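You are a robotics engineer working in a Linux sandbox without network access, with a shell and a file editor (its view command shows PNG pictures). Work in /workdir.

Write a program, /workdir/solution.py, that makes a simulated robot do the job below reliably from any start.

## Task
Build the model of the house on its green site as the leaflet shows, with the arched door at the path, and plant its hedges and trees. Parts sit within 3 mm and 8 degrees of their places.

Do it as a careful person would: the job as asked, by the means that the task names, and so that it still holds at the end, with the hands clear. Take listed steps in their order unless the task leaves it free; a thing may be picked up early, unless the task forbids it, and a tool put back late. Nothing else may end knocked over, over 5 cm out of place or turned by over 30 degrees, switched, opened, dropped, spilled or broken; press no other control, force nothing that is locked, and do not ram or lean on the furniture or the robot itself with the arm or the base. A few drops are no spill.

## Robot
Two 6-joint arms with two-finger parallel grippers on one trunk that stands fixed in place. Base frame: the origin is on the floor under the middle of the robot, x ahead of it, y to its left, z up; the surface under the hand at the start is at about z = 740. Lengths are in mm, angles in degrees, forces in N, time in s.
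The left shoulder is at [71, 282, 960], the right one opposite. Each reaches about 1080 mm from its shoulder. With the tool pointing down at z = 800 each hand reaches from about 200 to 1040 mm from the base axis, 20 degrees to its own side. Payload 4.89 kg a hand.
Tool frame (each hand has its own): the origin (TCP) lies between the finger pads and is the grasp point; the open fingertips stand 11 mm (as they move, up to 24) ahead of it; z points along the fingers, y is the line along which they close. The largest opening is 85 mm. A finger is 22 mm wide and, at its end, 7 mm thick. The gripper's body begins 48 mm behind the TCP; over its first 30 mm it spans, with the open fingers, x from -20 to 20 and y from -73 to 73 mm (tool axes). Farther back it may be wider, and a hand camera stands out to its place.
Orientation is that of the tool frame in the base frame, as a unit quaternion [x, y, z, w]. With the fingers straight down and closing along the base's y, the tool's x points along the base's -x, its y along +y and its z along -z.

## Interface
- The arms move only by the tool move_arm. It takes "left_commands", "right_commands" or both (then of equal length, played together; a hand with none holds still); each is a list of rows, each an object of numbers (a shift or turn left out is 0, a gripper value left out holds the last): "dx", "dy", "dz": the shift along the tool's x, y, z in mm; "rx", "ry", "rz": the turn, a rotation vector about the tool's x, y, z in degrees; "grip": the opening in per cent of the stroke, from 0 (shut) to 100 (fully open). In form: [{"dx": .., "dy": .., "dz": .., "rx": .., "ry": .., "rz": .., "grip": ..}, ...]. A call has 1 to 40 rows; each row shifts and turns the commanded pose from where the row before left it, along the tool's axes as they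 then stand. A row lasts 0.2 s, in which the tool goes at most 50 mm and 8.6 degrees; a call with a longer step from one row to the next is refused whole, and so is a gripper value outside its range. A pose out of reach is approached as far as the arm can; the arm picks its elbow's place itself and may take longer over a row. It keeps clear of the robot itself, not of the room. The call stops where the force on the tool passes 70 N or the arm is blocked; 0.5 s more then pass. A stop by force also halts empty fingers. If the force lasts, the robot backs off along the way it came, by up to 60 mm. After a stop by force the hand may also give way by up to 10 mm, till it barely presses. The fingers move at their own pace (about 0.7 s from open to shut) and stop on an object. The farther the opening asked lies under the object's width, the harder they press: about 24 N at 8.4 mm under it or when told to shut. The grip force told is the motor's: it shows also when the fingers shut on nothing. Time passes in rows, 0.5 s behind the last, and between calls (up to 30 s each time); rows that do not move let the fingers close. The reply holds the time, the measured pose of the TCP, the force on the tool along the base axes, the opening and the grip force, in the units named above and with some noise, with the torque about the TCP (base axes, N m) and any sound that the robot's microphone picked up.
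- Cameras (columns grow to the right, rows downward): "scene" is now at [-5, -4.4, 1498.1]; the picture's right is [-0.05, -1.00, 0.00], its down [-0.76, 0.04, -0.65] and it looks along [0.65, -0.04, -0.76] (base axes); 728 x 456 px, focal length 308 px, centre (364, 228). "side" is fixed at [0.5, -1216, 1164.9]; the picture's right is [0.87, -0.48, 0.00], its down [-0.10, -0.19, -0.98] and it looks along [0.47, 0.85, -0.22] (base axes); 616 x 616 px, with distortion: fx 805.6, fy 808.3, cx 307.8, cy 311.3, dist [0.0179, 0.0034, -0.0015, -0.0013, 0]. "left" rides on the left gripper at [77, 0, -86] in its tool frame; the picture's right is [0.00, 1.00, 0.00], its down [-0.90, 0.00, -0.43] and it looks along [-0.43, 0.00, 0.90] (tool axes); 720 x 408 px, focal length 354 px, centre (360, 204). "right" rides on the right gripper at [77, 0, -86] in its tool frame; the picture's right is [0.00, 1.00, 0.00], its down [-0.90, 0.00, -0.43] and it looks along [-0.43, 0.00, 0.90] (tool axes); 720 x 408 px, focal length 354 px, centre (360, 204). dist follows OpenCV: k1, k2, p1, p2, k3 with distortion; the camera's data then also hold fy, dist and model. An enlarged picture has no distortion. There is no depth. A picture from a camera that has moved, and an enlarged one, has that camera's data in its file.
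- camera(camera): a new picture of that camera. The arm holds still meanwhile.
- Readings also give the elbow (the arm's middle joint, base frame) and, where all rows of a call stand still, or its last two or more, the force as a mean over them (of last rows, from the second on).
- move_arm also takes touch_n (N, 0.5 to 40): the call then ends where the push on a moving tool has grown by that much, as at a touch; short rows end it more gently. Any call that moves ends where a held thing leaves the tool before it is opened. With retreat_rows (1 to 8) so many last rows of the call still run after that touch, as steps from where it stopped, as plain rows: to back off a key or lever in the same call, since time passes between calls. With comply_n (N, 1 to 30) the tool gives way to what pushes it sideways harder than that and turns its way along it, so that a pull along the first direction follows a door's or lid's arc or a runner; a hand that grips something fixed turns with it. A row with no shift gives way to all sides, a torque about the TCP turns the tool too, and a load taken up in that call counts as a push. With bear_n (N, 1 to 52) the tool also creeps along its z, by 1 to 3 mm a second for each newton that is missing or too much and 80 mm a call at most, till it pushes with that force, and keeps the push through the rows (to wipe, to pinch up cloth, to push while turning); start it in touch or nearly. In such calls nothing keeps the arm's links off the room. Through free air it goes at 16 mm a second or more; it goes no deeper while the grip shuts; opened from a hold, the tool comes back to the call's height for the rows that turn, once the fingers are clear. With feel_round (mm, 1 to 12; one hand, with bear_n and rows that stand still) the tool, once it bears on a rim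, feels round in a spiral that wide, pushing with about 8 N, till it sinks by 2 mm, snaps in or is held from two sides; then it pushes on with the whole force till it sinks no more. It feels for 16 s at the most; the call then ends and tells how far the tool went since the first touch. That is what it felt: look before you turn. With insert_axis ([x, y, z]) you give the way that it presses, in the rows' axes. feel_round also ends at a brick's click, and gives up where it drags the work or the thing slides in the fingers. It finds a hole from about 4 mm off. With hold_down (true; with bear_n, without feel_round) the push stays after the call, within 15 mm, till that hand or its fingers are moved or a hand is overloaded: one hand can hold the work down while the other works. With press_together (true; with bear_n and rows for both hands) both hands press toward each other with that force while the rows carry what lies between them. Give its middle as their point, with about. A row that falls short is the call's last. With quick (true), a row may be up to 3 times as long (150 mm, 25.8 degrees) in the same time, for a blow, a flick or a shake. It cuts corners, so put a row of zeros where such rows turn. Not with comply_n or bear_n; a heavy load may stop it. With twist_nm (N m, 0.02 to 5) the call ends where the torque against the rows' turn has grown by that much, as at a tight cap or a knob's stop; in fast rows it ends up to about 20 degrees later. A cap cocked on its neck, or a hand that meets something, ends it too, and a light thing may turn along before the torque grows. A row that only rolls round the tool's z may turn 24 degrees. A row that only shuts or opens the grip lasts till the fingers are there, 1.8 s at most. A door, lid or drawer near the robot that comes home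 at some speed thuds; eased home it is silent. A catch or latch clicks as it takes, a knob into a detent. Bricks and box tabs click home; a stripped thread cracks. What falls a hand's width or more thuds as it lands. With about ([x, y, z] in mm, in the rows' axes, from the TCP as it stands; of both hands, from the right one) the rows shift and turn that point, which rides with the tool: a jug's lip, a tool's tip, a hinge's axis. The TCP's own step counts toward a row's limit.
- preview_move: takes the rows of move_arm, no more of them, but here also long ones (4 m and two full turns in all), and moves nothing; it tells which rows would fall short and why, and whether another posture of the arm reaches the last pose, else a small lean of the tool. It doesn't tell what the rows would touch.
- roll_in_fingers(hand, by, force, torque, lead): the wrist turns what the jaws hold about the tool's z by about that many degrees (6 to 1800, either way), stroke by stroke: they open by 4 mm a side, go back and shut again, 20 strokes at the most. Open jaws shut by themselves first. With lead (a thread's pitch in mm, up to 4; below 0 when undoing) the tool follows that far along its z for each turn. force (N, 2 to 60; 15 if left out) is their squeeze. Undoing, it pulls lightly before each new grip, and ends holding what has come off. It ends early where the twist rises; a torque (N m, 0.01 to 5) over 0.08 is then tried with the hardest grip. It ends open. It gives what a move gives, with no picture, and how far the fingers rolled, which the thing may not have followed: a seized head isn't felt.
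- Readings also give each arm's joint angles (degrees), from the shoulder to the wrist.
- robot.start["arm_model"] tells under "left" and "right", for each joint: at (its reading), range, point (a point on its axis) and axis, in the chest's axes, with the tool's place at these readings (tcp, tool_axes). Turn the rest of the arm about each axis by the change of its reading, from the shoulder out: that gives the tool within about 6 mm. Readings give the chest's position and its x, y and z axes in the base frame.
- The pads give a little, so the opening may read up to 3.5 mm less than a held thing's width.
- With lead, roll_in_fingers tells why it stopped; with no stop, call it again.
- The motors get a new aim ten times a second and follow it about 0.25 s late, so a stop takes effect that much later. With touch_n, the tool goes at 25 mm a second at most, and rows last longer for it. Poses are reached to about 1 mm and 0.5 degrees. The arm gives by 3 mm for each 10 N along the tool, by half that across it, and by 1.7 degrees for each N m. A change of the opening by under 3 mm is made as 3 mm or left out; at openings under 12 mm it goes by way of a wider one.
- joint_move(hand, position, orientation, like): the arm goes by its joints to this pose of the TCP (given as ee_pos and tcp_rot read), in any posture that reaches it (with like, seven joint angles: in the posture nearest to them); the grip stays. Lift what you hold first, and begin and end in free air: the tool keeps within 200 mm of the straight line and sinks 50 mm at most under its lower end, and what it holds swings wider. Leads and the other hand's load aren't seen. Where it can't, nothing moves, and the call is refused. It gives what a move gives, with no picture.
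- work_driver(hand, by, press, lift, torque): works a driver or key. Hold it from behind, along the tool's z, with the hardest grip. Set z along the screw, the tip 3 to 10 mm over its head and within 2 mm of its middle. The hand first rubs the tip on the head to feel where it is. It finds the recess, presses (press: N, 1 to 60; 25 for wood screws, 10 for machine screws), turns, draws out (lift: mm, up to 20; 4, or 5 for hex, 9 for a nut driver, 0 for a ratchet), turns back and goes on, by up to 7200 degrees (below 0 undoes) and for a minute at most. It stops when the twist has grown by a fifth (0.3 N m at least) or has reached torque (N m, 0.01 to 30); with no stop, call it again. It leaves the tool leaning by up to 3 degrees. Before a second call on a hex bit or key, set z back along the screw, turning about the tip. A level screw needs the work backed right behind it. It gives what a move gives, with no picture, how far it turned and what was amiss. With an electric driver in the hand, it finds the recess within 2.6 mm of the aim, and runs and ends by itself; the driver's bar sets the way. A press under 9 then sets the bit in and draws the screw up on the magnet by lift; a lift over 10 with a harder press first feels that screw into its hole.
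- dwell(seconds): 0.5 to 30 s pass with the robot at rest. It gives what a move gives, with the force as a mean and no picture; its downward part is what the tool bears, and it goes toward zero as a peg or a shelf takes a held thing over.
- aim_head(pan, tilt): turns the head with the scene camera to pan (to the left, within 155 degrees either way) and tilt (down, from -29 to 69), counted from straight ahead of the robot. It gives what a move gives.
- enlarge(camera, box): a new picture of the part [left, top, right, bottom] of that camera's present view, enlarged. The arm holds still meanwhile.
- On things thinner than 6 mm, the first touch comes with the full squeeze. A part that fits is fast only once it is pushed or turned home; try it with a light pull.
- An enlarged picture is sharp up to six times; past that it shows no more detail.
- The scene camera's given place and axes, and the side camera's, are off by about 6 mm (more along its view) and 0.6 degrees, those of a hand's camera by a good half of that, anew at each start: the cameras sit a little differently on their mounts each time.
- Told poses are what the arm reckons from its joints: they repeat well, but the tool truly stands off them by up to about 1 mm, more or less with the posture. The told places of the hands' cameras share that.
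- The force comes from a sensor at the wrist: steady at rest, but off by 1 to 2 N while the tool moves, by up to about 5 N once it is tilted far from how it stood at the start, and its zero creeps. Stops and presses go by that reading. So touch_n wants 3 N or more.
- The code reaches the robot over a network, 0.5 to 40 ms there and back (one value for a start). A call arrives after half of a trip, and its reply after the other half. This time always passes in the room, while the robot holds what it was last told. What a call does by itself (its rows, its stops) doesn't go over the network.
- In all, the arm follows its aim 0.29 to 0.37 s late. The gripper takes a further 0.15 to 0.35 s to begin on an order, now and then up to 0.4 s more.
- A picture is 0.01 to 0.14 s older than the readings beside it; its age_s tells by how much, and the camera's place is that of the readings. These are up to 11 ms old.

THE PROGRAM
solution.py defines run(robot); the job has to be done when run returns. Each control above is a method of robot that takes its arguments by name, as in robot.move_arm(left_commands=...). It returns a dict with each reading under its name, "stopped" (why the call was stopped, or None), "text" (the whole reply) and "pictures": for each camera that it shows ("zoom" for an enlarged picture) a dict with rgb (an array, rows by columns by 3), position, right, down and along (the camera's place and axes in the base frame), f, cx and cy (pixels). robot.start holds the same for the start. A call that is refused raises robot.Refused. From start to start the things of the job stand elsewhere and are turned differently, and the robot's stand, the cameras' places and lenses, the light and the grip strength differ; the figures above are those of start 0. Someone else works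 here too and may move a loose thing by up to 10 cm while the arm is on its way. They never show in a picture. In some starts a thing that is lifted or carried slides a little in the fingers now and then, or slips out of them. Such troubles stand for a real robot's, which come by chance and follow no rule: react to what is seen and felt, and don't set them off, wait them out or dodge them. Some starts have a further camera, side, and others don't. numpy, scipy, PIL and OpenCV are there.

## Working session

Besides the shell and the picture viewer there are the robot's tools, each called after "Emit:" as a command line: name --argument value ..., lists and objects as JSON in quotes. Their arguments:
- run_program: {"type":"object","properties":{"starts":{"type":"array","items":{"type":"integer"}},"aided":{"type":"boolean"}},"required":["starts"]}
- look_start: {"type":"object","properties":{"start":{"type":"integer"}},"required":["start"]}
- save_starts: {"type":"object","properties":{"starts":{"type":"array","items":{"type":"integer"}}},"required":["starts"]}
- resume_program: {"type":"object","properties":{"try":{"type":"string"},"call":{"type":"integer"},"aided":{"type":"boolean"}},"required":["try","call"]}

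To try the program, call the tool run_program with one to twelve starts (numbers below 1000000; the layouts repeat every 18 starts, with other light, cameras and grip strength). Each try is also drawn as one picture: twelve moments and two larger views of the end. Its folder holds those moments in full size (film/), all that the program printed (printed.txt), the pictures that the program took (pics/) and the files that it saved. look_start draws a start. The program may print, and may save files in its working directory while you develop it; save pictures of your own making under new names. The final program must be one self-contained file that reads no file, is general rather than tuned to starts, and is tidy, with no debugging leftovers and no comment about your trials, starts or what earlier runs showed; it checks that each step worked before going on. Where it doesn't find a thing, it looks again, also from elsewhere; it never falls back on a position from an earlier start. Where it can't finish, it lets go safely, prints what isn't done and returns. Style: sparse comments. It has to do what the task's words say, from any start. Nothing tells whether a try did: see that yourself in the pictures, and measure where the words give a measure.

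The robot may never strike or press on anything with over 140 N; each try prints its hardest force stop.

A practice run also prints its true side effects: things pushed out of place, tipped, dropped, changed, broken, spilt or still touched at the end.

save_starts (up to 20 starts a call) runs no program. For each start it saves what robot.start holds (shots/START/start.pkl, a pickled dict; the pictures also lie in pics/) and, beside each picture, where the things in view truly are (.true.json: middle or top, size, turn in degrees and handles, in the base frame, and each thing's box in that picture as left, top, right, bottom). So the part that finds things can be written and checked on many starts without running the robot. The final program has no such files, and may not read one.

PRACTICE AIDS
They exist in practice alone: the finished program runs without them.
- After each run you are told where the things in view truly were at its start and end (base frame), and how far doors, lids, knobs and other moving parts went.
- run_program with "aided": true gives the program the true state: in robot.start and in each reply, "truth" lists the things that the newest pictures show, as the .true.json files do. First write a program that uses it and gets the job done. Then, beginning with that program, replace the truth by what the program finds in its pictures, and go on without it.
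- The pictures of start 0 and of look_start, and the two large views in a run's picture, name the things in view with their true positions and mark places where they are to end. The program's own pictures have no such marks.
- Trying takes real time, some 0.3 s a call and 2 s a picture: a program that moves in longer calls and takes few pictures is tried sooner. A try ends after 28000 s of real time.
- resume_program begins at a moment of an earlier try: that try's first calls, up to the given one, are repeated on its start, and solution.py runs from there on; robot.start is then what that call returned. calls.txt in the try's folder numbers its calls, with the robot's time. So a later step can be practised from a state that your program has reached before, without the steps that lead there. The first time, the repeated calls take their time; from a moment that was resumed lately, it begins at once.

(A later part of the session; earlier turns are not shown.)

Emit:
run_program --starts '[1,2,3,4,5,6,7,8]' --aided true

```text
start 1: the program ran to its end; ended at 54 s after 34 calls; force stops 0; side effects: none; picture: runs/012_start1/film.png
truly, at the start (base frame, mm): arched wall middle [763.0, 192.0, 788.0], turned -90.0 degrees; stone wall middle [720.0, 192.0, 788.0], turned -90.0 degrees; long slatted wall middle [677.0, 192.0, 782.0], turned -90.0 degrees; long slatted wall middle [634.0, 192.0, 782.0], turned -90.0 degrees; short white wall middle [763.0, 334.0, 788.0], turned -90.0 degrees; tall glazed wall middle [720.0, 334.0, 788.0], turned -90.0 degrees; short slatted wall middle [677.0, 334.0, 782.0], turned -90.0 degrees; low glazed wall middle [634.0, 334.0, 782.0], turned -90.0 degrees; partition middle [591.0, 334.0, 784.0],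 turned -90.0 degrees; staircase middle [456.0, 336.0, 779.0], turned -136.0 degrees; porch column middle [515.0, 356.0, 790.0], turned -90.0 degrees; porch column middle [515.0, 304.0, 790.0], turned -90.0 degrees; canopy floor middle [703.0, -322.0, 777.0], turned -90.0 degrees; flat roof middle [530.0, -322.0, 768.0], turned -90.0 degrees; chimney middle [565.0, 235.0, 774.0], turned -90.0 degrees; hedge middle [481.0, -30.0, 764.0], turned 6.0 degrees
truly, at the end (base frame, mm): arched wall middle [763.0, 192.0, 788.0], turned -90.0 degrees; stone wall middle [720.0, 192.0, 788.0], turned -90.0 degrees; long slatted wall middle [677.0, 192.0, 782.0], turned -90.0 degrees; long slatted wall middle [634.0, 192.0, 782.0], turned -90.0 degrees; short white wall middle [763.0, 334.0, 788.0], turned -90.0 degrees; tall glazed wall middle [720.0, 334.0, 788.0], turned -90.0 degrees; short slatted wall middle [677.0, 334.0, 782.0], turned -90.0 degrees; low glazed wall middle [634.0, 334.0, 782.0], turned -90.0 degrees; partition middle [591.0, 334.0, 784.0], turned -90.0 degrees; staircase middle [456.0, 336.0, 779.0], turned -136.0 degrees; porch column middle [515.0, 356.0, 790.0], turned -90.0 degrees; porch column middle [515.0, 304.0, 790.0], turned -90.0 degrees; canopy floor middle [703.0, -322.0, 777.0], turned -90.0 degrees; flat roof middle [530.0, -322.0, 768.0], turned -90.0 degrees; chimney middle [565.0, 235.0, 774.0], turned -90.0 degrees; hedge middle [481.0, -30.0, 764.0], turned 6.0 degrees

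start 2: the program ran to its end; ended at 53 s after 34 calls; force stops 0; side effects: none; picture: runs/012_start2/film.png
truly, at the start (base frame, mm): arched wall middle [763.0, 142.0, 788.0], turned -90.0 degrees; stone wall middle [720.0, 142.0, 788.0], turned -90.0 degrees; long slatted wall middle [677.0, 142.0, 782.0], turned -90.0 degrees; long slatted wall middle [634.0, 142.0, 782.0], turned -90.0 degrees; short white wall middle [763.0, 284.0, 788.0], turned -90.0 degrees; tall glazed wall middle [720.0, 284.0, 788.0], turned -90.0 degrees; short slatted wall middle [677.0, 284.0, 782.0], turned -90.0 degrees; low glazed wall middle [634.0, 284.0, 782.0], turned -90.0 degrees; partition middle [591.0, 284.0, 784.0], turned -90.0 degrees; staircase middle [511.0, 135.0, 779.0], turned -13.0 degrees; porch column middle [515.0, 306.0, 790.0], turned -90.0 degrees; porch column middle [515.0, 254.0, 790.0], turned -90.0 degrees; canopy floor middle [703.0, -372.0, 777.0], turned -90.0 degrees; flat roof middle [518.0, -392.0, 768.0], turned -176.0 degrees; chimney middle [587.0, 211.0, 774.0], turned 40.0 degrees; hedge middle [471.0, -31.0, 764.0], turned 95.0 degrees
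truly, at the end (base frame, mm): arched wall middle [763.0, 142.0, 788.0], turned -90.0 degrees; stone wall middle [720.0, 142.0, 788.0], turned -90.0 degrees; long slatted wall middle [677.0, 142.0, 782.0], turned -90.0 degrees; long slatted wall middle [634.0, 142.0, 782.0], turned -90.0 degrees; short white wall middle [763.0, 284.0, 788.0], turned -90.0 degrees; tall glazed wall middle [720.0, 284.0, 788.0], turned -90.0 degrees; short slatted wall middle [677.0, 284.0, 782.0], turned -90.0 degrees; low glazed wall middle [634.0, 284.0, 782.0], turned -90.0 degrees; partition middle [591.0, 284.0, 784.0], turned -90.0 degrees; staircase middle [511.0, 135.0, 779.0], turned -13.0 degrees; porch column middle [515.0, 306.0, 790.0], turned -90.0 degrees; porch column middle [515.0, 254.0, 790.0], turned -90.0 degrees; canopy floor middle [703.0, -372.0, 777.0], turned -90.0 degrees; flat roof middle [518.0, -392.0, 768.0], turned -176.0 degrees; chimney middle [587.0, 211.0, 774.0], turned 40.0 degrees; hedge middle [471.0, -31.0, 764.0], turned 95.0 degrees

start 3: the program crashed; ended at 15 s after 12 calls; force stops 0; side effects: none; picture: runs/012_start3/film.png
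truly, at the start (base frame, mm): arched wall middle [813.0, 142.0, 788.0], turned -90.0 degrees; stone wall middle [770.0, 142.0, 788.0], turned -90.0 degrees; long slatted wall middle [727.0, 142.0, 782.0], turned -90.0 degrees; long slatted wall middle [684.0, 142.0, 782.0], turned -90.0 degrees; short white wall middle [813.0, 284.0, 788.0], turned -90.0 degrees; tall glazed wall middle [770.0, 284.0, 788.0], turned -90.0 degrees; short slatted wall middle [727.0, 284.0, 782.0], turned -90.0 degrees; low glazed wall middle [684.0, 284.0, 782.0], turned -90.0 degrees; partition middle [641.0, 284.0, 784.0], turned -90.0 degrees; staircase middle [545.0, 32.0, 779.0], turned 51.0 degrees; porch column middle [565.0, 306.0, 790.0], turned -90.0 degrees; porch column middle [565.0, 254.0, 790.0], turned -90.0 degrees; canopy floor middle [753.0, -372.0, 777.0], turned -90.0 degrees; flat roof middle [571.0, -380.0, 768.0], turned -161.0 degrees; chimney middle [652.0, 206.0, 774.0], turned -52.0 degrees; hedge middle [557.0, -77.0, 764.0], turned 81.0 degrees
truly, at the end (base frame, mm): arched wall middle [813.0, 142.0, 788.0], turned -90.0 degrees; stone wall middle [770.0, 142.0, 788.0], turned -90.0 degrees; long slatted wall middle [727.0, 142.0, 782.0], turned -90.0 degrees; long slatted wall middle [684.0, 142.0, 782.0], turned -90.0 degrees; short white wall middle [813.0, 284.0, 788.0], turned -90.0 degrees; tall glazed wall middle [770.0, 284.0, 788.0], turned -90.0 degrees; short slatted wall middle [727.0, 284.0, 782.0], turned -90.0 degrees; low glazed wall middle [684.0, 284.0, 782.0], turned -90.0 degrees; partition middle [641.0, 284.0, 784.0], turned -90.0 degrees; staircase middle [545.0, 32.0, 779.0], turned 51.0 degrees; porch column middle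 [565.0, 306.0, 790.0], turned -90.0 degrees; porch column middle [565.0, 254.0, 790.0], turned -90.0 degrees; canopy floor middle [753.0, -372.0, 777.0], turned -90.0 degrees; flat roof middle [571.0, -380.0, 768.0], turned -161.0 degrees; chimney middle [652.0, 206.0, 774.0], turned -52.0 degrees; hedge middle [557.0, -77.0, 764.0], turned 81.0 degrees
Traceback (most recent call last):
  File "solution.py", line 741, in run
    a.go(T, rest=3)
    ~~~~^^^^^^^^^^^
  File "solution.py", line 696, in go
    more, joints = self.way(start, joints, goal)
                   ~~~~~~~~^^^^^^^^^^^^^^^^^^^^^
  File "solution.py", line 676, in way
    raise Trouble('out of reach')
<run_path>.Trouble: out of reach

start 4: the program crashed; ended at 38 s after 25 calls; force stops 0; side effects: none; picture: runs/012_start4/film.png
truly, at the start (base frame, mm): arched wall middle [863.0, 292.0, 788.0], turned -90.0 degrees; stone wall middle [820.0, 292.0, 788.0], turned -90.0 degrees; long slatted wall middle [777.0, 292.0, 782.0], turned -90.0 degrees; long slatted wall middle [734.0, 292.0, 782.0], turned -90.0 degrees; short white wall middle [863.0, 434.0, 788.0], turned -90.0 degrees; tall glazed wall middle [820.0, 434.0, 788.0], turned -90.0 degrees; short slatted wall middle [777.0, 434.0, 782.0], turned -90.0 degrees; low glazed wall middle [734.0, 434.0, 782.0], turned -90.0 degrees; partition middle [691.0, 434.0, 784.0], turned -90.0 degrees; staircase middle [568.0, 176.0, 779.0], turned -107.0 degrees; porch column middle [615.0, 456.0, 790.0], turned -90.0 degrees; porch column middle [615.0, 404.0, 790.0], turned -90.0 degrees; canopy floor middle [796.0, -241.0, 777.0], turned 12.0 degrees; flat roof middle [630.0, -222.0, 768.0], turned -90.0 degrees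; chimney middle [660.0, 402.0, 774.0], turned 128.0 degrees; hedge middle [575.0, 108.0, 764.0], turned -7.0 degrees
truly, at the end (base frame, mm): arched wall middle [863.0, 292.0, 788.0], turned -90.0 degrees; stone wall middle [820.0, 292.0, 788.0], turned -90.0 degrees; long slatted wall middle [777.0, 292.0, 782.0], turned -90.0 degrees; long slatted wall middle [734.0, 292.0, 782.0], turned -90.0 degrees; short white wall middle [863.0, 434.0, 788.0], turned -90.0 degrees; tall glazed wall middle [820.0, 434.0, 788.0], turned -90.0 degrees; short slatted wall middle [777.0, 434.0, 782.0], turned -90.0 degrees; low glazed wall middle [734.0, 434.0, 782.0], turned -90.0 degrees; partition middle [691.0, 434.0, 784.0], turned -90.0 degrees; staircase middle [568.0, 176.0, 779.0], turned -107.0 degrees; porch column middle [615.0, 456.0, 790.0], turned -90.0 degrees; porch column middle [615.0, 404.0, 790.0], turned -90.0 degrees; canopy floor middle [796.0, -241.0, 777.0], turned 12.0 degrees; flat roof middle [630.0, -222.0, 768.0], turned -90.0 degrees; chimney middle [660.0, 402.0, 774.0], turned 128.0 degrees; hedge middle [575.0, 108.0, 764.0], turned -7.0 degrees
Traceback (most recent call last):
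  File "solution.py", line 741, in run
    a.go(T, rest=3)
    ~~~~^^^^^^^^^^^
  File "solution.py", line 696, in go
    more, joints = self.way(start, joints, goal)
                   ~~~~~~~~^^^^^^^^^^^^^^^^^^^^^
  File "solution.py", line 676, in way
    raise Trouble('out of reach')
<run_path>.Trouble: out of reach

start 5: the program ran to its end; ended at 52 s after 34 calls; force stops 0; side effects: none; picture: runs/012_start5/film.png
truly, at the start (base frame, mm): arched wall middle [763.0, 192.0, 788.0], turned -90.0 degrees; stone wall middle [720.0, 192.0, 788.0], turned -90.0 degrees; long slatted wall middle [677.0, 192.0, 782.0], turned -90.0 degrees; long slatted wall middle [634.0, 192.0, 782.0], turned -90.0 degrees; short white wall middle [763.0, 334.0, 788.0], turned -90.0 degrees; tall glazed wall middle [720.0, 334.0, 788.0], turned -90.0 degrees; short slatted wall middle [677.0, 334.0, 782.0], turned -90.0 degrees; low glazed wall middle [634.0, 334.0, 782.0], turned -90.0 degrees; partition middle [591.0, 334.0, 784.0], turned -90.0 degrees; staircase middle [542.0, 187.0, 779.0], turned 14.0 degrees; porch column middle [515.0, 356.0, 790.0], turned -90.0 degrees; porch column middle [515.0, 304.0, 790.0], turned -90.0 degrees; canopy floor middle [703.0, -322.0, 777.0], turned -90.0 degrees; flat roof middle [530.0, -322.0, 768.0], turned -90.0 degrees; chimney middle [566.0, 270.0, 774.0], turned -109.0 degrees; hedge middle [455.0, 83.0, 763.0], turned -39.0 degrees
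truly, at the end (base frame, mm): arched wall middle [763.0, 192.0, 788.0], turned -90.0 degrees; stone wall middle [720.0, 192.0, 788.0], turned -90.0 degrees; long slatted wall middle [677.0, 192.0, 782.0], turned -90.0 degrees; long slatted wall middle [634.0, 192.0, 782.0], turned -90.0 degrees; short white wall middle [763.0, 334.0, 788.0], turned -90.0 degrees; tall glazed wall middle [720.0, 334.0, 788.0], turned -90.0 degrees; short slatted wall middle [677.0, 334.0, 782.0], turned -90.0 degrees; low glazed wall middle [634.0, 334.0, 782.0], turned -90.0 degrees; partition middle [591.0, 334.0, 784.0], turned -90.0 degrees; staircase middle [542.0, 187.0, 779.0], turned 14.0 degrees; porch column middle [515.0, 356.0, 790.0], turned -90.0 degrees; porch column middle [515.0, 304.0, 790.0], turned -90.0 degrees; canopy floor middle [703.0, -322.0, 777.0], turned -90.0 degrees; flat roof middle [530.0, -322.0, 768.0], turned -90.0 degrees; chimney middle [566.0, 270.0, 774.0], turned -109.0 degrees; hedge middle [455.0, 83.0, 763.0], turned -39.0 degrees

start 6: the program ran to its end; ended at 52 s after 34 calls; force stops 0; side effects: none; picture: runs/012_start6/film.png
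truly, at the start (base frame, mm): arched wall middle [763.0, 142.0, 788.0], turned -90.0 degrees; stone wall middle [720.0, 142.0, 788.0], turned -90.0 degrees; long slatted wall middle [677.0, 142.0, 782.0], turned -90.0 degrees; long slatted wall middle [634.0, 142.0, 782.0], turned -90.0 degrees; short white wall middle [763.0, 284.0, 788.0], turned -90.0 degrees; tall glazed wall middle [720.0, 284.0, 788.0], turned -90.0 degrees; short slatted wall middle [677.0, 284.0, 782.0], turned -90.0 degrees; low glazed wall middle [634.0, 284.0, 782.0], turned -90.0 degrees; partition middle [591.0, 284.0, 784.0], turned -90.0 degrees; staircase middle [504.0, 134.0, 779.0], turned -90.0 degrees; porch column middle [515.0, 306.0, 790.0], turned -90.0 degrees; porch column middle [515.0, 254.0, 790.0], turned -90.0 degrees; canopy floor middle [703.0, -372.0, 777.0], turned -90.0 degrees; flat roof middle [536.0, -393.0, 768.0], turned 80.0 degrees; chimney middle [565.0, 185.0, 774.0], turned -90.0 degrees; hedge middle [449.0, -6.0, 761.0], turned 150.0 degrees
truly, at the end (base frame, mm): arched wall middle [763.0, 142.0, 788.0], turned -90.0 degrees; stone wall middle [720.0, 142.0, 788.0], turned -90.0 degrees; long slatted wall middle [677.0, 142.0, 782.0], turned -90.0 degrees; long slatted wall middle [634.0, 142.0, 782.0], turned -90.0 degrees; short white wall middle [763.0, 284.0, 788.0], turned -90.0 degrees; tall glazed wall middle [720.0, 284.0, 788.0], turned -90.0 degrees; short slatted wall middle [677.0, 284.0, 782.0], turned -90.0 degrees; low glazed wall middle [634.0, 284.0, 782.0], turned -90.0 degrees; partition middle [591.0, 284.0, 784.0], turned -90.0 degrees; staircase middle [504.0, 134.0, 779.0], turned -90.0 degrees; porch column middle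 [515.0, 306.0, 790.0], turned -90.0 degrees; porch column middle [515.0, 254.0, 790.0], turned -90.0 degrees; canopy floor middle [703.0, -372.0, 777.0], turned -90.0 degrees; flat roof middle [536.0, -393.0, 768.0], turned 80.0 degrees; chimney middle [565.0, 185.0, 774.0], turned -90.0 degrees; hedge middle [449.0, -6.0, 761.0], turned 150.0 degrees

start 7: the program crashed; ended at 38 s after 25 calls; force stops 0; side effects: none; picture: runs/012_start7/film.png
truly, at the start (base frame, mm): arched wall middle [863.0, 292.0, 788.0], turned -90.0 degrees; stone wall middle [820.0, 292.0, 788.0], turned -90.0 degrees; long slatted wall middle [777.0, 292.0, 782.0], turned -90.0 degrees; long slatted wall middle [734.0, 292.0, 782.0], turned -90.0 degrees; short white wall middle [863.0, 434.0, 788.0], turned -90.0 degrees; tall glazed wall middle [820.0, 434.0, 788.0], turned -90.0 degrees; short slatted wall middle [777.0, 434.0, 782.0], turned -90.0 degrees; low glazed wall middle [734.0, 434.0, 782.0], turned -90.0 degrees; partition middle [691.0, 434.0, 784.0], turned -90.0 degrees; staircase middle [622.0, 292.0, 779.0], turned -84.0 degrees; porch column middle [615.0, 456.0, 790.0], turned -90.0 degrees; porch column middle [615.0, 404.0, 790.0], turned -90.0 degrees; canopy floor middle [803.0, -222.0, 777.0], turned -90.0 degrees; flat roof middle [630.0, -222.0, 768.0], turned -90.0 degrees; chimney middle [665.0, 335.0, 774.0], turned -90.0 degrees; hedge middle [575.0, 216.0, 764.0], turned 1.0 degrees
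truly, at the end (base frame, mm): arched wall middle [863.0, 292.0, 788.0], turned -90.0 degrees; stone wall middle [820.0, 292.0, 788.0], turned -90.0 degrees; long slatted wall middle [777.0, 292.0, 782.0], turned -90.0 degrees; long slatted wall middle [734.0, 292.0, 782.0], turned -90.0 degrees; short white wall middle [863.0, 434.0, 788.0], turned -90.0 degrees; tall glazed wall middle [820.0, 434.0, 788.0], turned -90.0 degrees; short slatted wall middle [777.0, 434.0, 782.0], turned -90.0 degrees; low glazed wall middle [734.0, 434.0, 782.0], turned -90.0 degrees; partition middle [691.0, 434.0, 784.0], turned -90.0 degrees; staircase middle [622.0, 292.0, 779.0], turned -84.0 degrees; porch column middle [615.0, 456.0, 790.0], turned -90.0 degrees; porch column middle [615.0, 404.0, 790.0], turned -90.0 degrees; canopy floor middle [803.0, -222.0, 777.0], turned -90.0 degrees; flat roof middle [630.0, -222.0, 768.0], turned -90.0 degrees; chimney middle [665.0, 335.0, 774.0], turned -90.0 degrees; hedge middle [575.0, 216.0, 764.0], turned 1.0 degrees
Traceback (most recent call last):
  File "solution.py", line 741, in run
    a.go(T, rest=3)
    ~~~~^^^^^^^^^^^
  File "solution.py", line 696, in go
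    more, joints = self.way(start, joints, goal)
                   ~~~~~~~~^^^^^^^^^^^^^^^^^^^^^
  File "solution.py", line 676, in way
    raise Trouble('out of reach')
<run_path>.Trouble: out of reach

start 8: the program ran to its end; ended at 53 s after 34 calls; force stops 0; side effects: none; picture: runs/012_start8/film.png
truly, at the start (base frame, mm): arched wall middle [763.0, 292.0, 788.0], turned -90.0 degrees; stone wall middle [720.0, 292.0, 788.0], turned -90.0 degrees; long slatted wall middle [677.0, 292.0, 782.0], turned -90.0 degrees; long slatted wall middle [634.0, 292.0, 782.0], turned -90.0 degrees; short white wall middle [763.0, 434.0, 788.0], turned -90.0 degrees; tall glazed wall middle [720.0, 434.0, 788.0], turned -90.0 degrees; short slatted wall middle [677.0, 434.0, 782.0], turned -90.0 degrees; low glazed wall middle [634.0, 434.0, 782.0], turned -90.0 degrees; partition middle [591.0, 434.0, 784.0], turned -90.0 degrees; staircase middle [462.0, 331.0, 779.0], turned 176.0 degrees; porch column middle [515.0, 456.0, 790.0], turned -90.0 degrees; porch column middle [515.0, 404.0, 790.0], turned -90.0 degrees; canopy floor middle [687.0, -246.0, 777.0], turned -174.0 degrees; flat roof middle [530.0, -222.0, 768.0], turned -90.0 degrees; chimney middle [557.0, 367.0, 774.0], turned -85.0 degrees; hedge middle [488.0, 133.0, 764.0], turned -108.0 degrees
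truly, at the end (base frame, mm): arched wall middle [763.0, 292.0, 788.0], turned -90.0 degrees; stone wall middle [720.0, 292.0, 788.0], turned -90.0 degrees; long slatted wall middle [677.0, 292.0, 782.0], turned -90.0 degrees; long slatted wall middle [634.0, 292.0, 782.0], turned -90.0 degrees; short white wall middle [763.0, 434.0, 788.0], turned -90.0 degrees; tall glazed wall middle [720.0, 434.0, 788.0], turned -90.0 degrees; short slatted wall middle [677.0, 434.0, 782.0], turned -90.0 degrees; low glazed wall middle [634.0, 434.0, 782.0], turned -90.0 degrees; partition middle [591.0, 434.0, 784.0], turned -90.0 degrees; staircase middle [462.0, 331.0, 779.0], turned 176.0 degrees; porch column middle [515.0, 456.0, 790.0], turned -90.0 degrees; porch column middle [515.0, 404.0, 790.0], turned -90.0 degrees; canopy floor middle [687.0, -246.0, 777.0], turned -174.0 degrees; flat roof middle [530.0, -222.0, 768.0], turned -90.0 degrees; chimney middle [557.0, 367.0, 774.0], turned -85.0 degrees; hedge middle [488.0, 133.0, 764.0], turned -108.0 degrees
```

Emit:
run_program --starts '[10,11,12,13,14,15,16,17]' --aided true

```text
start 10: the program ran to its end; ended at 53 s after 34 calls; force stops 0; side effects: none; picture: runs/013_start10/film.png
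truly, at the start (base frame, mm): arched wall middle [763.0, 192.0, 788.0], turned -90.0 degrees; stone wall middle [720.0, 192.0, 788.0], turned -90.0 degrees; long slatted wall middle [677.0, 192.0, 782.0], turned -90.0 degrees; long slatted wall middle [634.0, 192.0, 782.0], turned -90.0 degrees; short white wall middle [763.0, 334.0, 788.0], turned -90.0 degrees; tall glazed wall middle [720.0, 334.0, 788.0], turned -90.0 degrees; short slatted wall middle [677.0, 334.0, 782.0], turned -90.0 degrees; low glazed wall middle [634.0, 334.0, 782.0], turned -90.0 degrees; partition middle [591.0, 334.0, 784.0], turned -90.0 degrees; staircase middle [550.0, 190.0, 779.0], turned -111.0 degrees; porch column middle [515.0, 356.0, 790.0], turned -90.0 degrees; porch column middle [515.0, 304.0, 790.0], turned -90.0 degrees; canopy floor middle [686.0, -337.0, 777.0], turned 73.0 degrees; flat roof middle [482.0, -333.0, 768.0], turned 87.0 degrees; chimney middle [603.0, 245.0, 774.0], turned 124.0 degrees; hedge middle [497.0, -37.0, 764.0], turned -111.0 degrees
truly, at the end (base frame, mm): arched wall middle [763.0, 192.0, 788.0], turned -90.0 degrees; stone wall middle [720.0, 192.0, 788.0], turned -90.0 degrees; long slatted wall middle [677.0, 192.0, 782.0], turned -90.0 degrees; long slatted wall middle [634.0, 192.0, 782.0], turned -90.0 degrees; short white wall middle [763.0, 334.0, 788.0], turned -90.0 degrees; tall glazed wall middle [720.0, 334.0, 788.0], turned -90.0 degrees; short slatted wall middle [677.0, 334.0, 782.0], turned -90.0 degrees; low glazed wall middle [634.0, 334.0, 782.0], turned -90.0 degrees; partition middle [591.0, 334.0, 784.0], turned -90.0 degrees; staircase middle [550.0, 190.0, 779.0], turned -111.0 degrees; porch column middle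 [515.0, 356.0, 790.0], turned -90.0 degrees; porch column middle [515.0, 304.0, 790.0], turned -90.0 degrees; canopy floor middle [686.0, -337.0, 777.0], turned 73.0 degrees; flat roof middle [482.0, -333.0, 768.0], turned 87.0 degrees; chimney middle [603.0, 245.0, 774.0], turned 124.0 degrees; hedge middle [497.0, -37.0, 764.0], turned -111.0 degrees

start 11: the program ran to its end; ended at 54 s after 34 calls; force stops 0; side effects: none; picture: runs/013_start11/film.png
truly, at the start (base frame, mm): arched wall middle [863.0, 242.0, 788.0], turned -90.0 degrees; stone wall middle [820.0, 242.0, 788.0], turned -90.0 degrees; long slatted wall middle [777.0, 242.0, 782.0], turned -90.0 degrees; long slatted wall middle [734.0, 242.0, 782.0], turned -90.0 degrees; short white wall middle [863.0, 384.0, 788.0], turned -90.0 degrees; tall glazed wall middle [820.0, 384.0, 788.0], turned -90.0 degrees; short slatted wall middle [777.0, 384.0, 782.0], turned -90.0 degrees; low glazed wall middle [734.0, 384.0, 782.0], turned -90.0 degrees; partition middle [691.0, 384.0, 784.0], turned -90.0 degrees; staircase middle [539.0, 413.0, 774.0], turned -81.0 degrees; porch column middle [615.0, 406.0, 790.0], turned -90.0 degrees; porch column middle [615.0, 354.0, 790.0], turned -90.0 degrees; canopy floor middle [803.0, -272.0, 777.0], turned -90.0 degrees; flat roof middle [615.0, -269.0, 768.0], turned -177.0 degrees; chimney middle [667.0, 326.0, 774.0], turned -86.0 degrees; hedge middle [562.0, 111.0, 764.0], turned -60.0 degrees
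truly, at the end (base frame, mm): arched wall middle [863.0, 242.0, 788.0], turned -90.0 degrees; stone wall middle [820.0, 242.0, 788.0], turned -90.0 degrees; long slatted wall middle [777.0, 242.0, 782.0], turned -90.0 degrees; long slatted wall middle [734.0, 242.0, 782.0], turned -90.0 degrees; short white wall middle [863.0, 384.0, 788.0], turned -90.0 degrees; tall glazed wall middle [820.0, 384.0, 788.0], turned -90.0 degrees; short slatted wall middle [777.0, 384.0, 782.0], turned -90.0 degrees; low glazed wall middle [734.0, 384.0, 782.0], turned -90.0 degrees; partition middle [691.0, 384.0, 784.0], turned -90.0 degrees; staircase middle [539.0, 413.0, 774.0], turned -81.0 degrees; porch column middle [615.0, 406.0, 790.0], turned -90.0 degrees; porch column middle [615.0, 354.0, 790.0], turned -90.0 degrees; canopy floor middle [803.0, -272.0, 777.0], turned -90.0 degrees; flat roof middle [615.0, -269.0, 768.0], turned -177.0 degrees; chimney middle [667.0, 326.0, 774.0], turned -86.0 degrees; hedge middle [562.0, 111.0, 764.0], turned -60.0 degrees

start 12: the program ran to its end; ended at 53 s after 34 calls; force stops 0; side effects: none; picture: runs/013_start12/film.png
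truly, at the start (base frame, mm): arched wall middle [763.0, 142.0, 788.0], turned -90.0 degrees; stone wall middle [720.0, 142.0, 788.0], turned -90.0 degrees; long slatted wall middle [677.0, 142.0, 782.0], turned -90.0 degrees; long slatted wall middle [634.0, 142.0, 782.0], turned -90.0 degrees; short white wall middle [763.0, 284.0, 788.0], turned -90.0 degrees; tall glazed wall middle [720.0, 284.0, 788.0], turned -90.0 degrees; short slatted wall middle [677.0, 284.0, 782.0], turned -90.0 degrees; low glazed wall middle [634.0, 284.0, 782.0], turned -90.0 degrees; partition middle [591.0, 284.0, 784.0], turned -90.0 degrees; staircase middle [514.0, 88.0, 779.0], turned -47.0 degrees; porch column middle [515.0, 306.0, 790.0], turned -90.0 degrees; porch column middle [515.0, 254.0, 790.0], turned -90.0 degrees; canopy floor middle [692.0, -358.0, 777.0], turned 180.0 degrees; flat roof middle [530.0, -372.0, 768.0], turned -90.0 degrees; chimney middle [570.0, 223.0, 774.0], turned -10.0 degrees; hedge middle [477.0, -8.0, 764.0], turned 123.0 degrees
truly, at the end (base frame, mm): arched wall middle [763.0, 142.0, 788.0], turned -90.0 degrees; stone wall middle [720.0, 142.0, 788.0], turned -90.0 degrees; long slatted wall middle [677.0, 142.0, 782.0], turned -90.0 degrees; long slatted wall middle [634.0, 142.0, 782.0], turned -90.0 degrees; short white wall middle [763.0, 284.0, 788.0], turned -90.0 degrees; tall glazed wall middle [720.0, 284.0, 788.0], turned -90.0 degrees; short slatted wall middle [677.0, 284.0, 782.0], turned -90.0 degrees; low glazed wall middle [634.0, 284.0, 782.0], turned -90.0 degrees; partition middle [591.0, 284.0, 784.0], turned -90.0 degrees; staircase middle [514.0, 88.0, 779.0], turned -47.0 degrees; porch column middle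 [515.0, 306.0, 790.0], turned -90.0 degrees; porch column middle [515.0, 254.0, 790.0], turned -90.0 degrees; canopy floor middle [692.0, -358.0, 777.0], turned 180.0 degrees; flat roof middle [530.0, -372.0, 768.0], turned -90.0 degrees; chimney middle [570.0, 223.0, 774.0], turned -10.0 degrees; hedge middle [477.0, -8.0, 764.0], turned 123.0 degrees

start 13: the program crashed; ended at 16 s after 12 calls; force stops 0; side effects: none; picture: runs/013_start13/film.png
truly, at the start (base frame, mm): arched wall middle [813.0, 142.0, 788.0], turned -90.0 degrees; stone wall middle [770.0, 142.0, 788.0], turned -90.0 degrees; long slatted wall middle [727.0, 142.0, 782.0], turned -90.0 degrees; long slatted wall middle [684.0, 142.0, 782.0], turned -90.0 degrees; short white wall middle [813.0, 284.0, 788.0], turned -90.0 degrees; tall glazed wall middle [770.0, 284.0, 788.0], turned -90.0 degrees; short slatted wall middle [727.0, 284.0, 782.0], turned -90.0 degrees; low glazed wall middle [684.0, 284.0, 782.0], turned -90.0 degrees; partition middle [641.0, 284.0, 784.0], turned -90.0 degrees; staircase middle [543.0, 181.0, 779.0], turned 54.0 degrees; porch column middle [565.0, 306.0, 790.0], turned -90.0 degrees; porch column middle [565.0, 254.0, 790.0], turned -90.0 degrees; canopy floor middle [753.0, -372.0, 777.0], turned -90.0 degrees; flat roof middle [580.0, -372.0, 768.0], turned -90.0 degrees; chimney middle [633.0, 215.0, 774.0], turned -50.0 degrees; hedge middle [529.0, -50.0, 764.0], turned 134.0 degrees
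truly, at the end (base frame, mm): arched wall middle [813.0, 142.0, 788.0], turned -90.0 degrees; stone wall middle [770.0, 142.0, 788.0], turned -90.0 degrees; long slatted wall middle [727.0, 142.0, 782.0], turned -90.0 degrees; long slatted wall middle [684.0, 142.0, 782.0], turned -90.0 degrees; short white wall middle [813.0, 284.0, 788.0], turned -90.0 degrees; tall glazed wall middle [770.0, 284.0, 788.0], turned -90.0 degrees; short slatted wall middle [727.0, 284.0, 782.0], turned -90.0 degrees; low glazed wall middle [684.0, 284.0, 782.0], turned -90.0 degrees; partition middle [641.0, 284.0, 784.0], turned -90.0 degrees; staircase middle [543.0, 181.0, 779.0], turned 54.0 degrees; porch column middle [565.0, 306.0, 790.0], turned -90.0 degrees; porch column middle [565.0, 254.0, 790.0], turned -90.0 degrees; canopy floor middle [753.0, -372.0, 777.0], turned -90.0 degrees; flat roof middle [580.0, -372.0, 768.0], turned -90.0 degrees; chimney middle [633.0, 215.0, 774.0], turned -50.0 degrees; hedge middle [529.0, -50.0, 764.0], turned 134.0 degrees
Traceback (most recent call last):
  File "solution.py", line 741, in run
    a.go(T, rest=3)
    ~~~~^^^^^^^^^^^
  File "solution.py", line 696, in go
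    more, joints = self.way(start, joints, goal)
                   ~~~~~~~~^^^^^^^^^^^^^^^^^^^^^
  File "solution.py", line 676, in way
    raise Trouble('out of reach')
<run_path>.Trouble: out of reach

start 14: the program ran to its end; ended at 53 s after 34 calls; force stops 0; side effects: none; picture: runs/013_start14/film.png
truly, at the start (base frame, mm): arched wall middle [763.0, 292.0, 788.0], turned -90.0 degrees; stone wall middle [720.0, 292.0, 788.0], turned -90.0 degrees; long slatted wall middle [677.0, 292.0, 782.0], turned -90.0 degrees; long slatted wall middle [634.0, 292.0, 782.0], turned -90.0 degrees; short white wall middle [763.0, 434.0, 788.0], turned -90.0 degrees; tall glazed wall middle [720.0, 434.0, 788.0], turned -90.0 degrees; short slatted wall middle [677.0, 434.0, 782.0], turned -90.0 degrees; low glazed wall middle [634.0, 434.0, 782.0], turned -90.0 degrees; partition middle [591.0, 434.0, 784.0], turned -90.0 degrees; staircase middle [468.0, 328.0, 779.0], turned -94.0 degrees; porch column middle [515.0, 456.0, 790.0], turned -90.0 degrees; porch column middle [515.0, 404.0, 790.0], turned -90.0 degrees; canopy floor middle [703.0, -222.0, 777.0], turned -90.0 degrees; flat roof middle [530.0, -222.0, 768.0], turned -90.0 degrees; chimney middle [577.0, 370.0, 774.0], turned 162.0 degrees; hedge middle [513.0, 159.0, 764.0], turned 95.0 degrees
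truly, at the end (base frame, mm): arched wall middle [763.0, 292.0, 788.0], turned -90.0 degrees; stone wall middle [720.0, 292.0, 788.0], turned -90.0 degrees; long slatted wall middle [677.0, 292.0, 782.0], turned -90.0 degrees; long slatted wall middle [634.0, 292.0, 782.0], turned -90.0 degrees; short white wall middle [763.0, 434.0, 788.0], turned -90.0 degrees; tall glazed wall middle [720.0, 434.0, 788.0], turned -90.0 degrees; short slatted wall middle [677.0, 434.0, 782.0], turned -90.0 degrees; low glazed wall middle [634.0, 434.0, 782.0], turned -90.0 degrees; partition middle [591.0, 434.0, 784.0], turned -90.0 degrees; staircase middle [468.0, 328.0, 779.0], turned -94.0 degrees; porch column middle [515.0, 456.0, 790.0], turned -90.0 degrees; porch column middle [515.0, 404.0, 790.0], turned -90.0 degrees; canopy floor middle [703.0, -222.0, 777.0], turned -90.0 degrees; flat roof middle [530.0, -222.0, 768.0], turned -90.0 degrees; chimney middle [577.0, 370.0, 774.0], turned 162.0 degrees; hedge middle [513.0, 159.0, 764.0], turned 95.0 degrees

start 15: the program ran to its end; ended at 52 s after 34 calls; force stops 0; side effects: none; picture: runs/013_start15/film.png
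truly, at the start (base frame, mm): arched wall middle [763.0, 192.0, 788.0], turned -90.0 degrees; stone wall middle [720.0, 192.0, 788.0], turned -90.0 degrees; long slatted wall middle [677.0, 192.0, 782.0], turned -90.0 degrees; long slatted wall middle [634.0, 192.0, 782.0], turned -90.0 degrees; short white wall middle [763.0, 334.0, 788.0], turned -90.0 degrees; tall glazed wall middle [720.0, 334.0, 788.0], turned -90.0 degrees; short slatted wall middle [677.0, 334.0, 782.0], turned -90.0 degrees; low glazed wall middle [634.0, 334.0, 782.0], turned -90.0 degrees; partition middle [591.0, 334.0, 784.0], turned -90.0 degrees; staircase middle [473.0, 364.0, 779.0], turned -166.0 degrees; porch column middle [515.0, 356.0, 790.0], turned -90.0 degrees; porch column middle [515.0, 304.0, 790.0], turned -90.0 degrees; canopy floor middle [703.0, -322.0, 777.0], turned -90.0 degrees; flat roof middle [530.0, -322.0, 768.0], turned -90.0 degrees; chimney middle [580.0, 247.0, 774.0], turned 50.0 degrees; hedge middle [496.0, 58.0, 764.0], turned -111.0 degrees
truly, at the end (base frame, mm): arched wall middle [763.0, 192.0, 788.0], turned -90.0 degrees; stone wall middle [720.0, 192.0, 788.0], turned -90.0 degrees; long slatted wall middle [677.0, 192.0, 782.0], turned -90.0 degrees; long slatted wall middle [634.0, 192.0, 782.0], turned -90.0 degrees; short white wall middle [763.0, 334.0, 788.0], turned -90.0 degrees; tall glazed wall middle [720.0, 334.0, 788.0], turned -90.0 degrees; short slatted wall middle [677.0, 334.0, 782.0], turned -90.0 degrees; low glazed wall middle [634.0, 334.0, 782.0], turned -90.0 degrees; partition middle [591.0, 334.0, 784.0], turned -90.0 degrees; staircase middle [473.0, 364.0, 779.0], turned -166.0 degrees; porch column middle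 [515.0, 356.0, 790.0], turned -90.0 degrees; porch column middle [515.0, 304.0, 790.0], turned -90.0 degrees; canopy floor middle [703.0, -322.0, 777.0], turned -90.0 degrees; flat roof middle [530.0, -322.0, 768.0], turned -90.0 degrees; chimney middle [580.0, 247.0, 774.0], turned 50.0 degrees; hedge middle [496.0, 58.0, 764.0], turned -111.0 degrees

start 16: the program ran to its end; ended at 52 s after 34 calls; force stops 0; side effects: none; picture: runs/013_start16/film.png
truly, at the start (base frame, mm): arched wall middle [763.0, 192.0, 788.0], turned -90.0 degrees; stone wall middle [720.0, 192.0, 788.0], turned -90.0 degrees; long slatted wall middle [677.0, 192.0, 782.0], turned -90.0 degrees; long slatted wall middle [634.0, 192.0, 782.0], turned -90.0 degrees; short white wall middle [763.0, 334.0, 788.0], turned -90.0 degrees; tall glazed wall middle [720.0, 334.0, 788.0], turned -90.0 degrees; short slatted wall middle [677.0, 334.0, 782.0], turned -90.0 degrees; low glazed wall middle [634.0, 334.0, 782.0], turned -90.0 degrees; partition middle [591.0, 334.0, 784.0], turned -90.0 degrees; staircase middle [509.0, 173.0, 779.0], turned 115.0 degrees; porch column middle [515.0, 356.0, 790.0], turned -90.0 degrees; porch column middle [515.0, 304.0, 790.0], turned -90.0 degrees; canopy floor middle [694.0, -317.0, 777.0], turned 11.0 degrees; flat roof middle [530.0, -322.0, 768.0], turned -90.0 degrees; chimney middle [568.0, 258.0, 774.0], turned 139.0 degrees; hedge middle [473.0, 98.0, 764.0], turned -62.0 degrees
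truly, at the end (base frame, mm): arched wall middle [763.0, 192.0, 788.0], turned -90.0 degrees; stone wall middle [720.0, 192.0, 788.0], turned -90.0 degrees; long slatted wall middle [677.0, 192.0, 782.0], turned -90.0 degrees; long slatted wall middle [634.0, 192.0, 782.0], turned -90.0 degrees; short white wall middle [763.0, 334.0, 788.0], turned -90.0 degrees; tall glazed wall middle [720.0, 334.0, 788.0], turned -90.0 degrees; short slatted wall middle [677.0, 334.0, 782.0], turned -90.0 degrees; low glazed wall middle [634.0, 334.0, 782.0], turned -90.0 degrees; partition middle [591.0, 334.0, 784.0], turned -90.0 degrees; staircase middle [509.0, 173.0, 779.0], turned 115.0 degrees; porch column middle [515.0, 356.0, 790.0], turned -90.0 degrees; porch column middle [515.0, 304.0, 790.0], turned -90.0 degrees; canopy floor middle [694.0, -317.0, 777.0], turned 11.0 degrees; flat roof middle [530.0, -322.0, 768.0], turned -90.0 degrees; chimney middle [568.0, 258.0, 774.0], turned 139.0 degrees; hedge middle [473.0, 98.0, 764.0], turned -62.0 degrees

start 17: the program ran to its end; ended at 54 s after 34 calls; force stops 0; side effects: none; picture: runs/013_start17/film.png
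truly, at the start (base frame, mm): arched wall middle [763.0, 242.0, 788.0], turned -90.0 degrees; stone wall middle [720.0, 242.0, 788.0], turned -90.0 degrees; long slatted wall middle [677.0, 242.0, 782.0], turned -90.0 degrees; long slatted wall middle [634.0, 242.0, 782.0], turned -90.0 degrees; short white wall middle [763.0, 384.0, 788.0], turned -90.0 degrees; tall glazed wall middle [720.0, 384.0, 788.0], turned -90.0 degrees; short slatted wall middle [677.0, 384.0, 782.0], turned -90.0 degrees; low glazed wall middle [634.0, 384.0, 782.0], turned -90.0 degrees; partition middle [591.0, 384.0, 784.0], turned -90.0 degrees; staircase middle [498.0, 313.0, 779.0], turned -78.0 degrees; porch column middle [515.0, 406.0, 790.0], turned -90.0 degrees; porch column middle [515.0, 354.0, 790.0], turned -90.0 degrees; canopy floor middle [703.0, -272.0, 777.0], turned -90.0 degrees; flat roof middle [516.0, -275.0, 768.0], turned -15.0 degrees; chimney middle [558.0, 298.0, 774.0], turned 76.0 degrees; hedge middle [468.0, 117.0, 764.0], turned 92.0 degrees
truly, at the end (base frame, mm): arched wall middle [763.0, 242.0, 788.0], turned -90.0 degrees; stone wall middle [720.0, 242.0, 788.0], turned -90.0 degrees; long slatted wall middle [677.0, 242.0, 782.0], turned -90.0 degrees; long slatted wall middle [634.0, 242.0, 782.0], turned -90.0 degrees; short white wall middle [763.0, 384.0, 788.0], turned -90.0 degrees; tall glazed wall middle [720.0, 384.0, 788.0], turned -90.0 degrees; short slatted wall middle [677.0, 384.0, 782.0], turned -90.0 degrees; low glazed wall middle [634.0, 384.0, 782.0], turned -90.0 degrees; partition middle [591.0, 384.0, 784.0], turned -90.0 degrees; staircase middle [498.0, 313.0, 779.0], turned -78.0 degrees; porch column middle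 [515.0, 406.0, 790.0], turned -90.0 degrees; porch column middle [515.0, 354.0, 790.0], turned -90.0 degrees; canopy floor middle [703.0, -272.0, 777.0], turned -90.0 degrees; flat roof middle [516.0, -275.0, 768.0], turned -15.0 degrees; chimney middle [558.0, 298.0, 774.0], turned 76.0 degrees; hedge middle [468.0, 117.0, 764.0], turned 92.0 degrees
```

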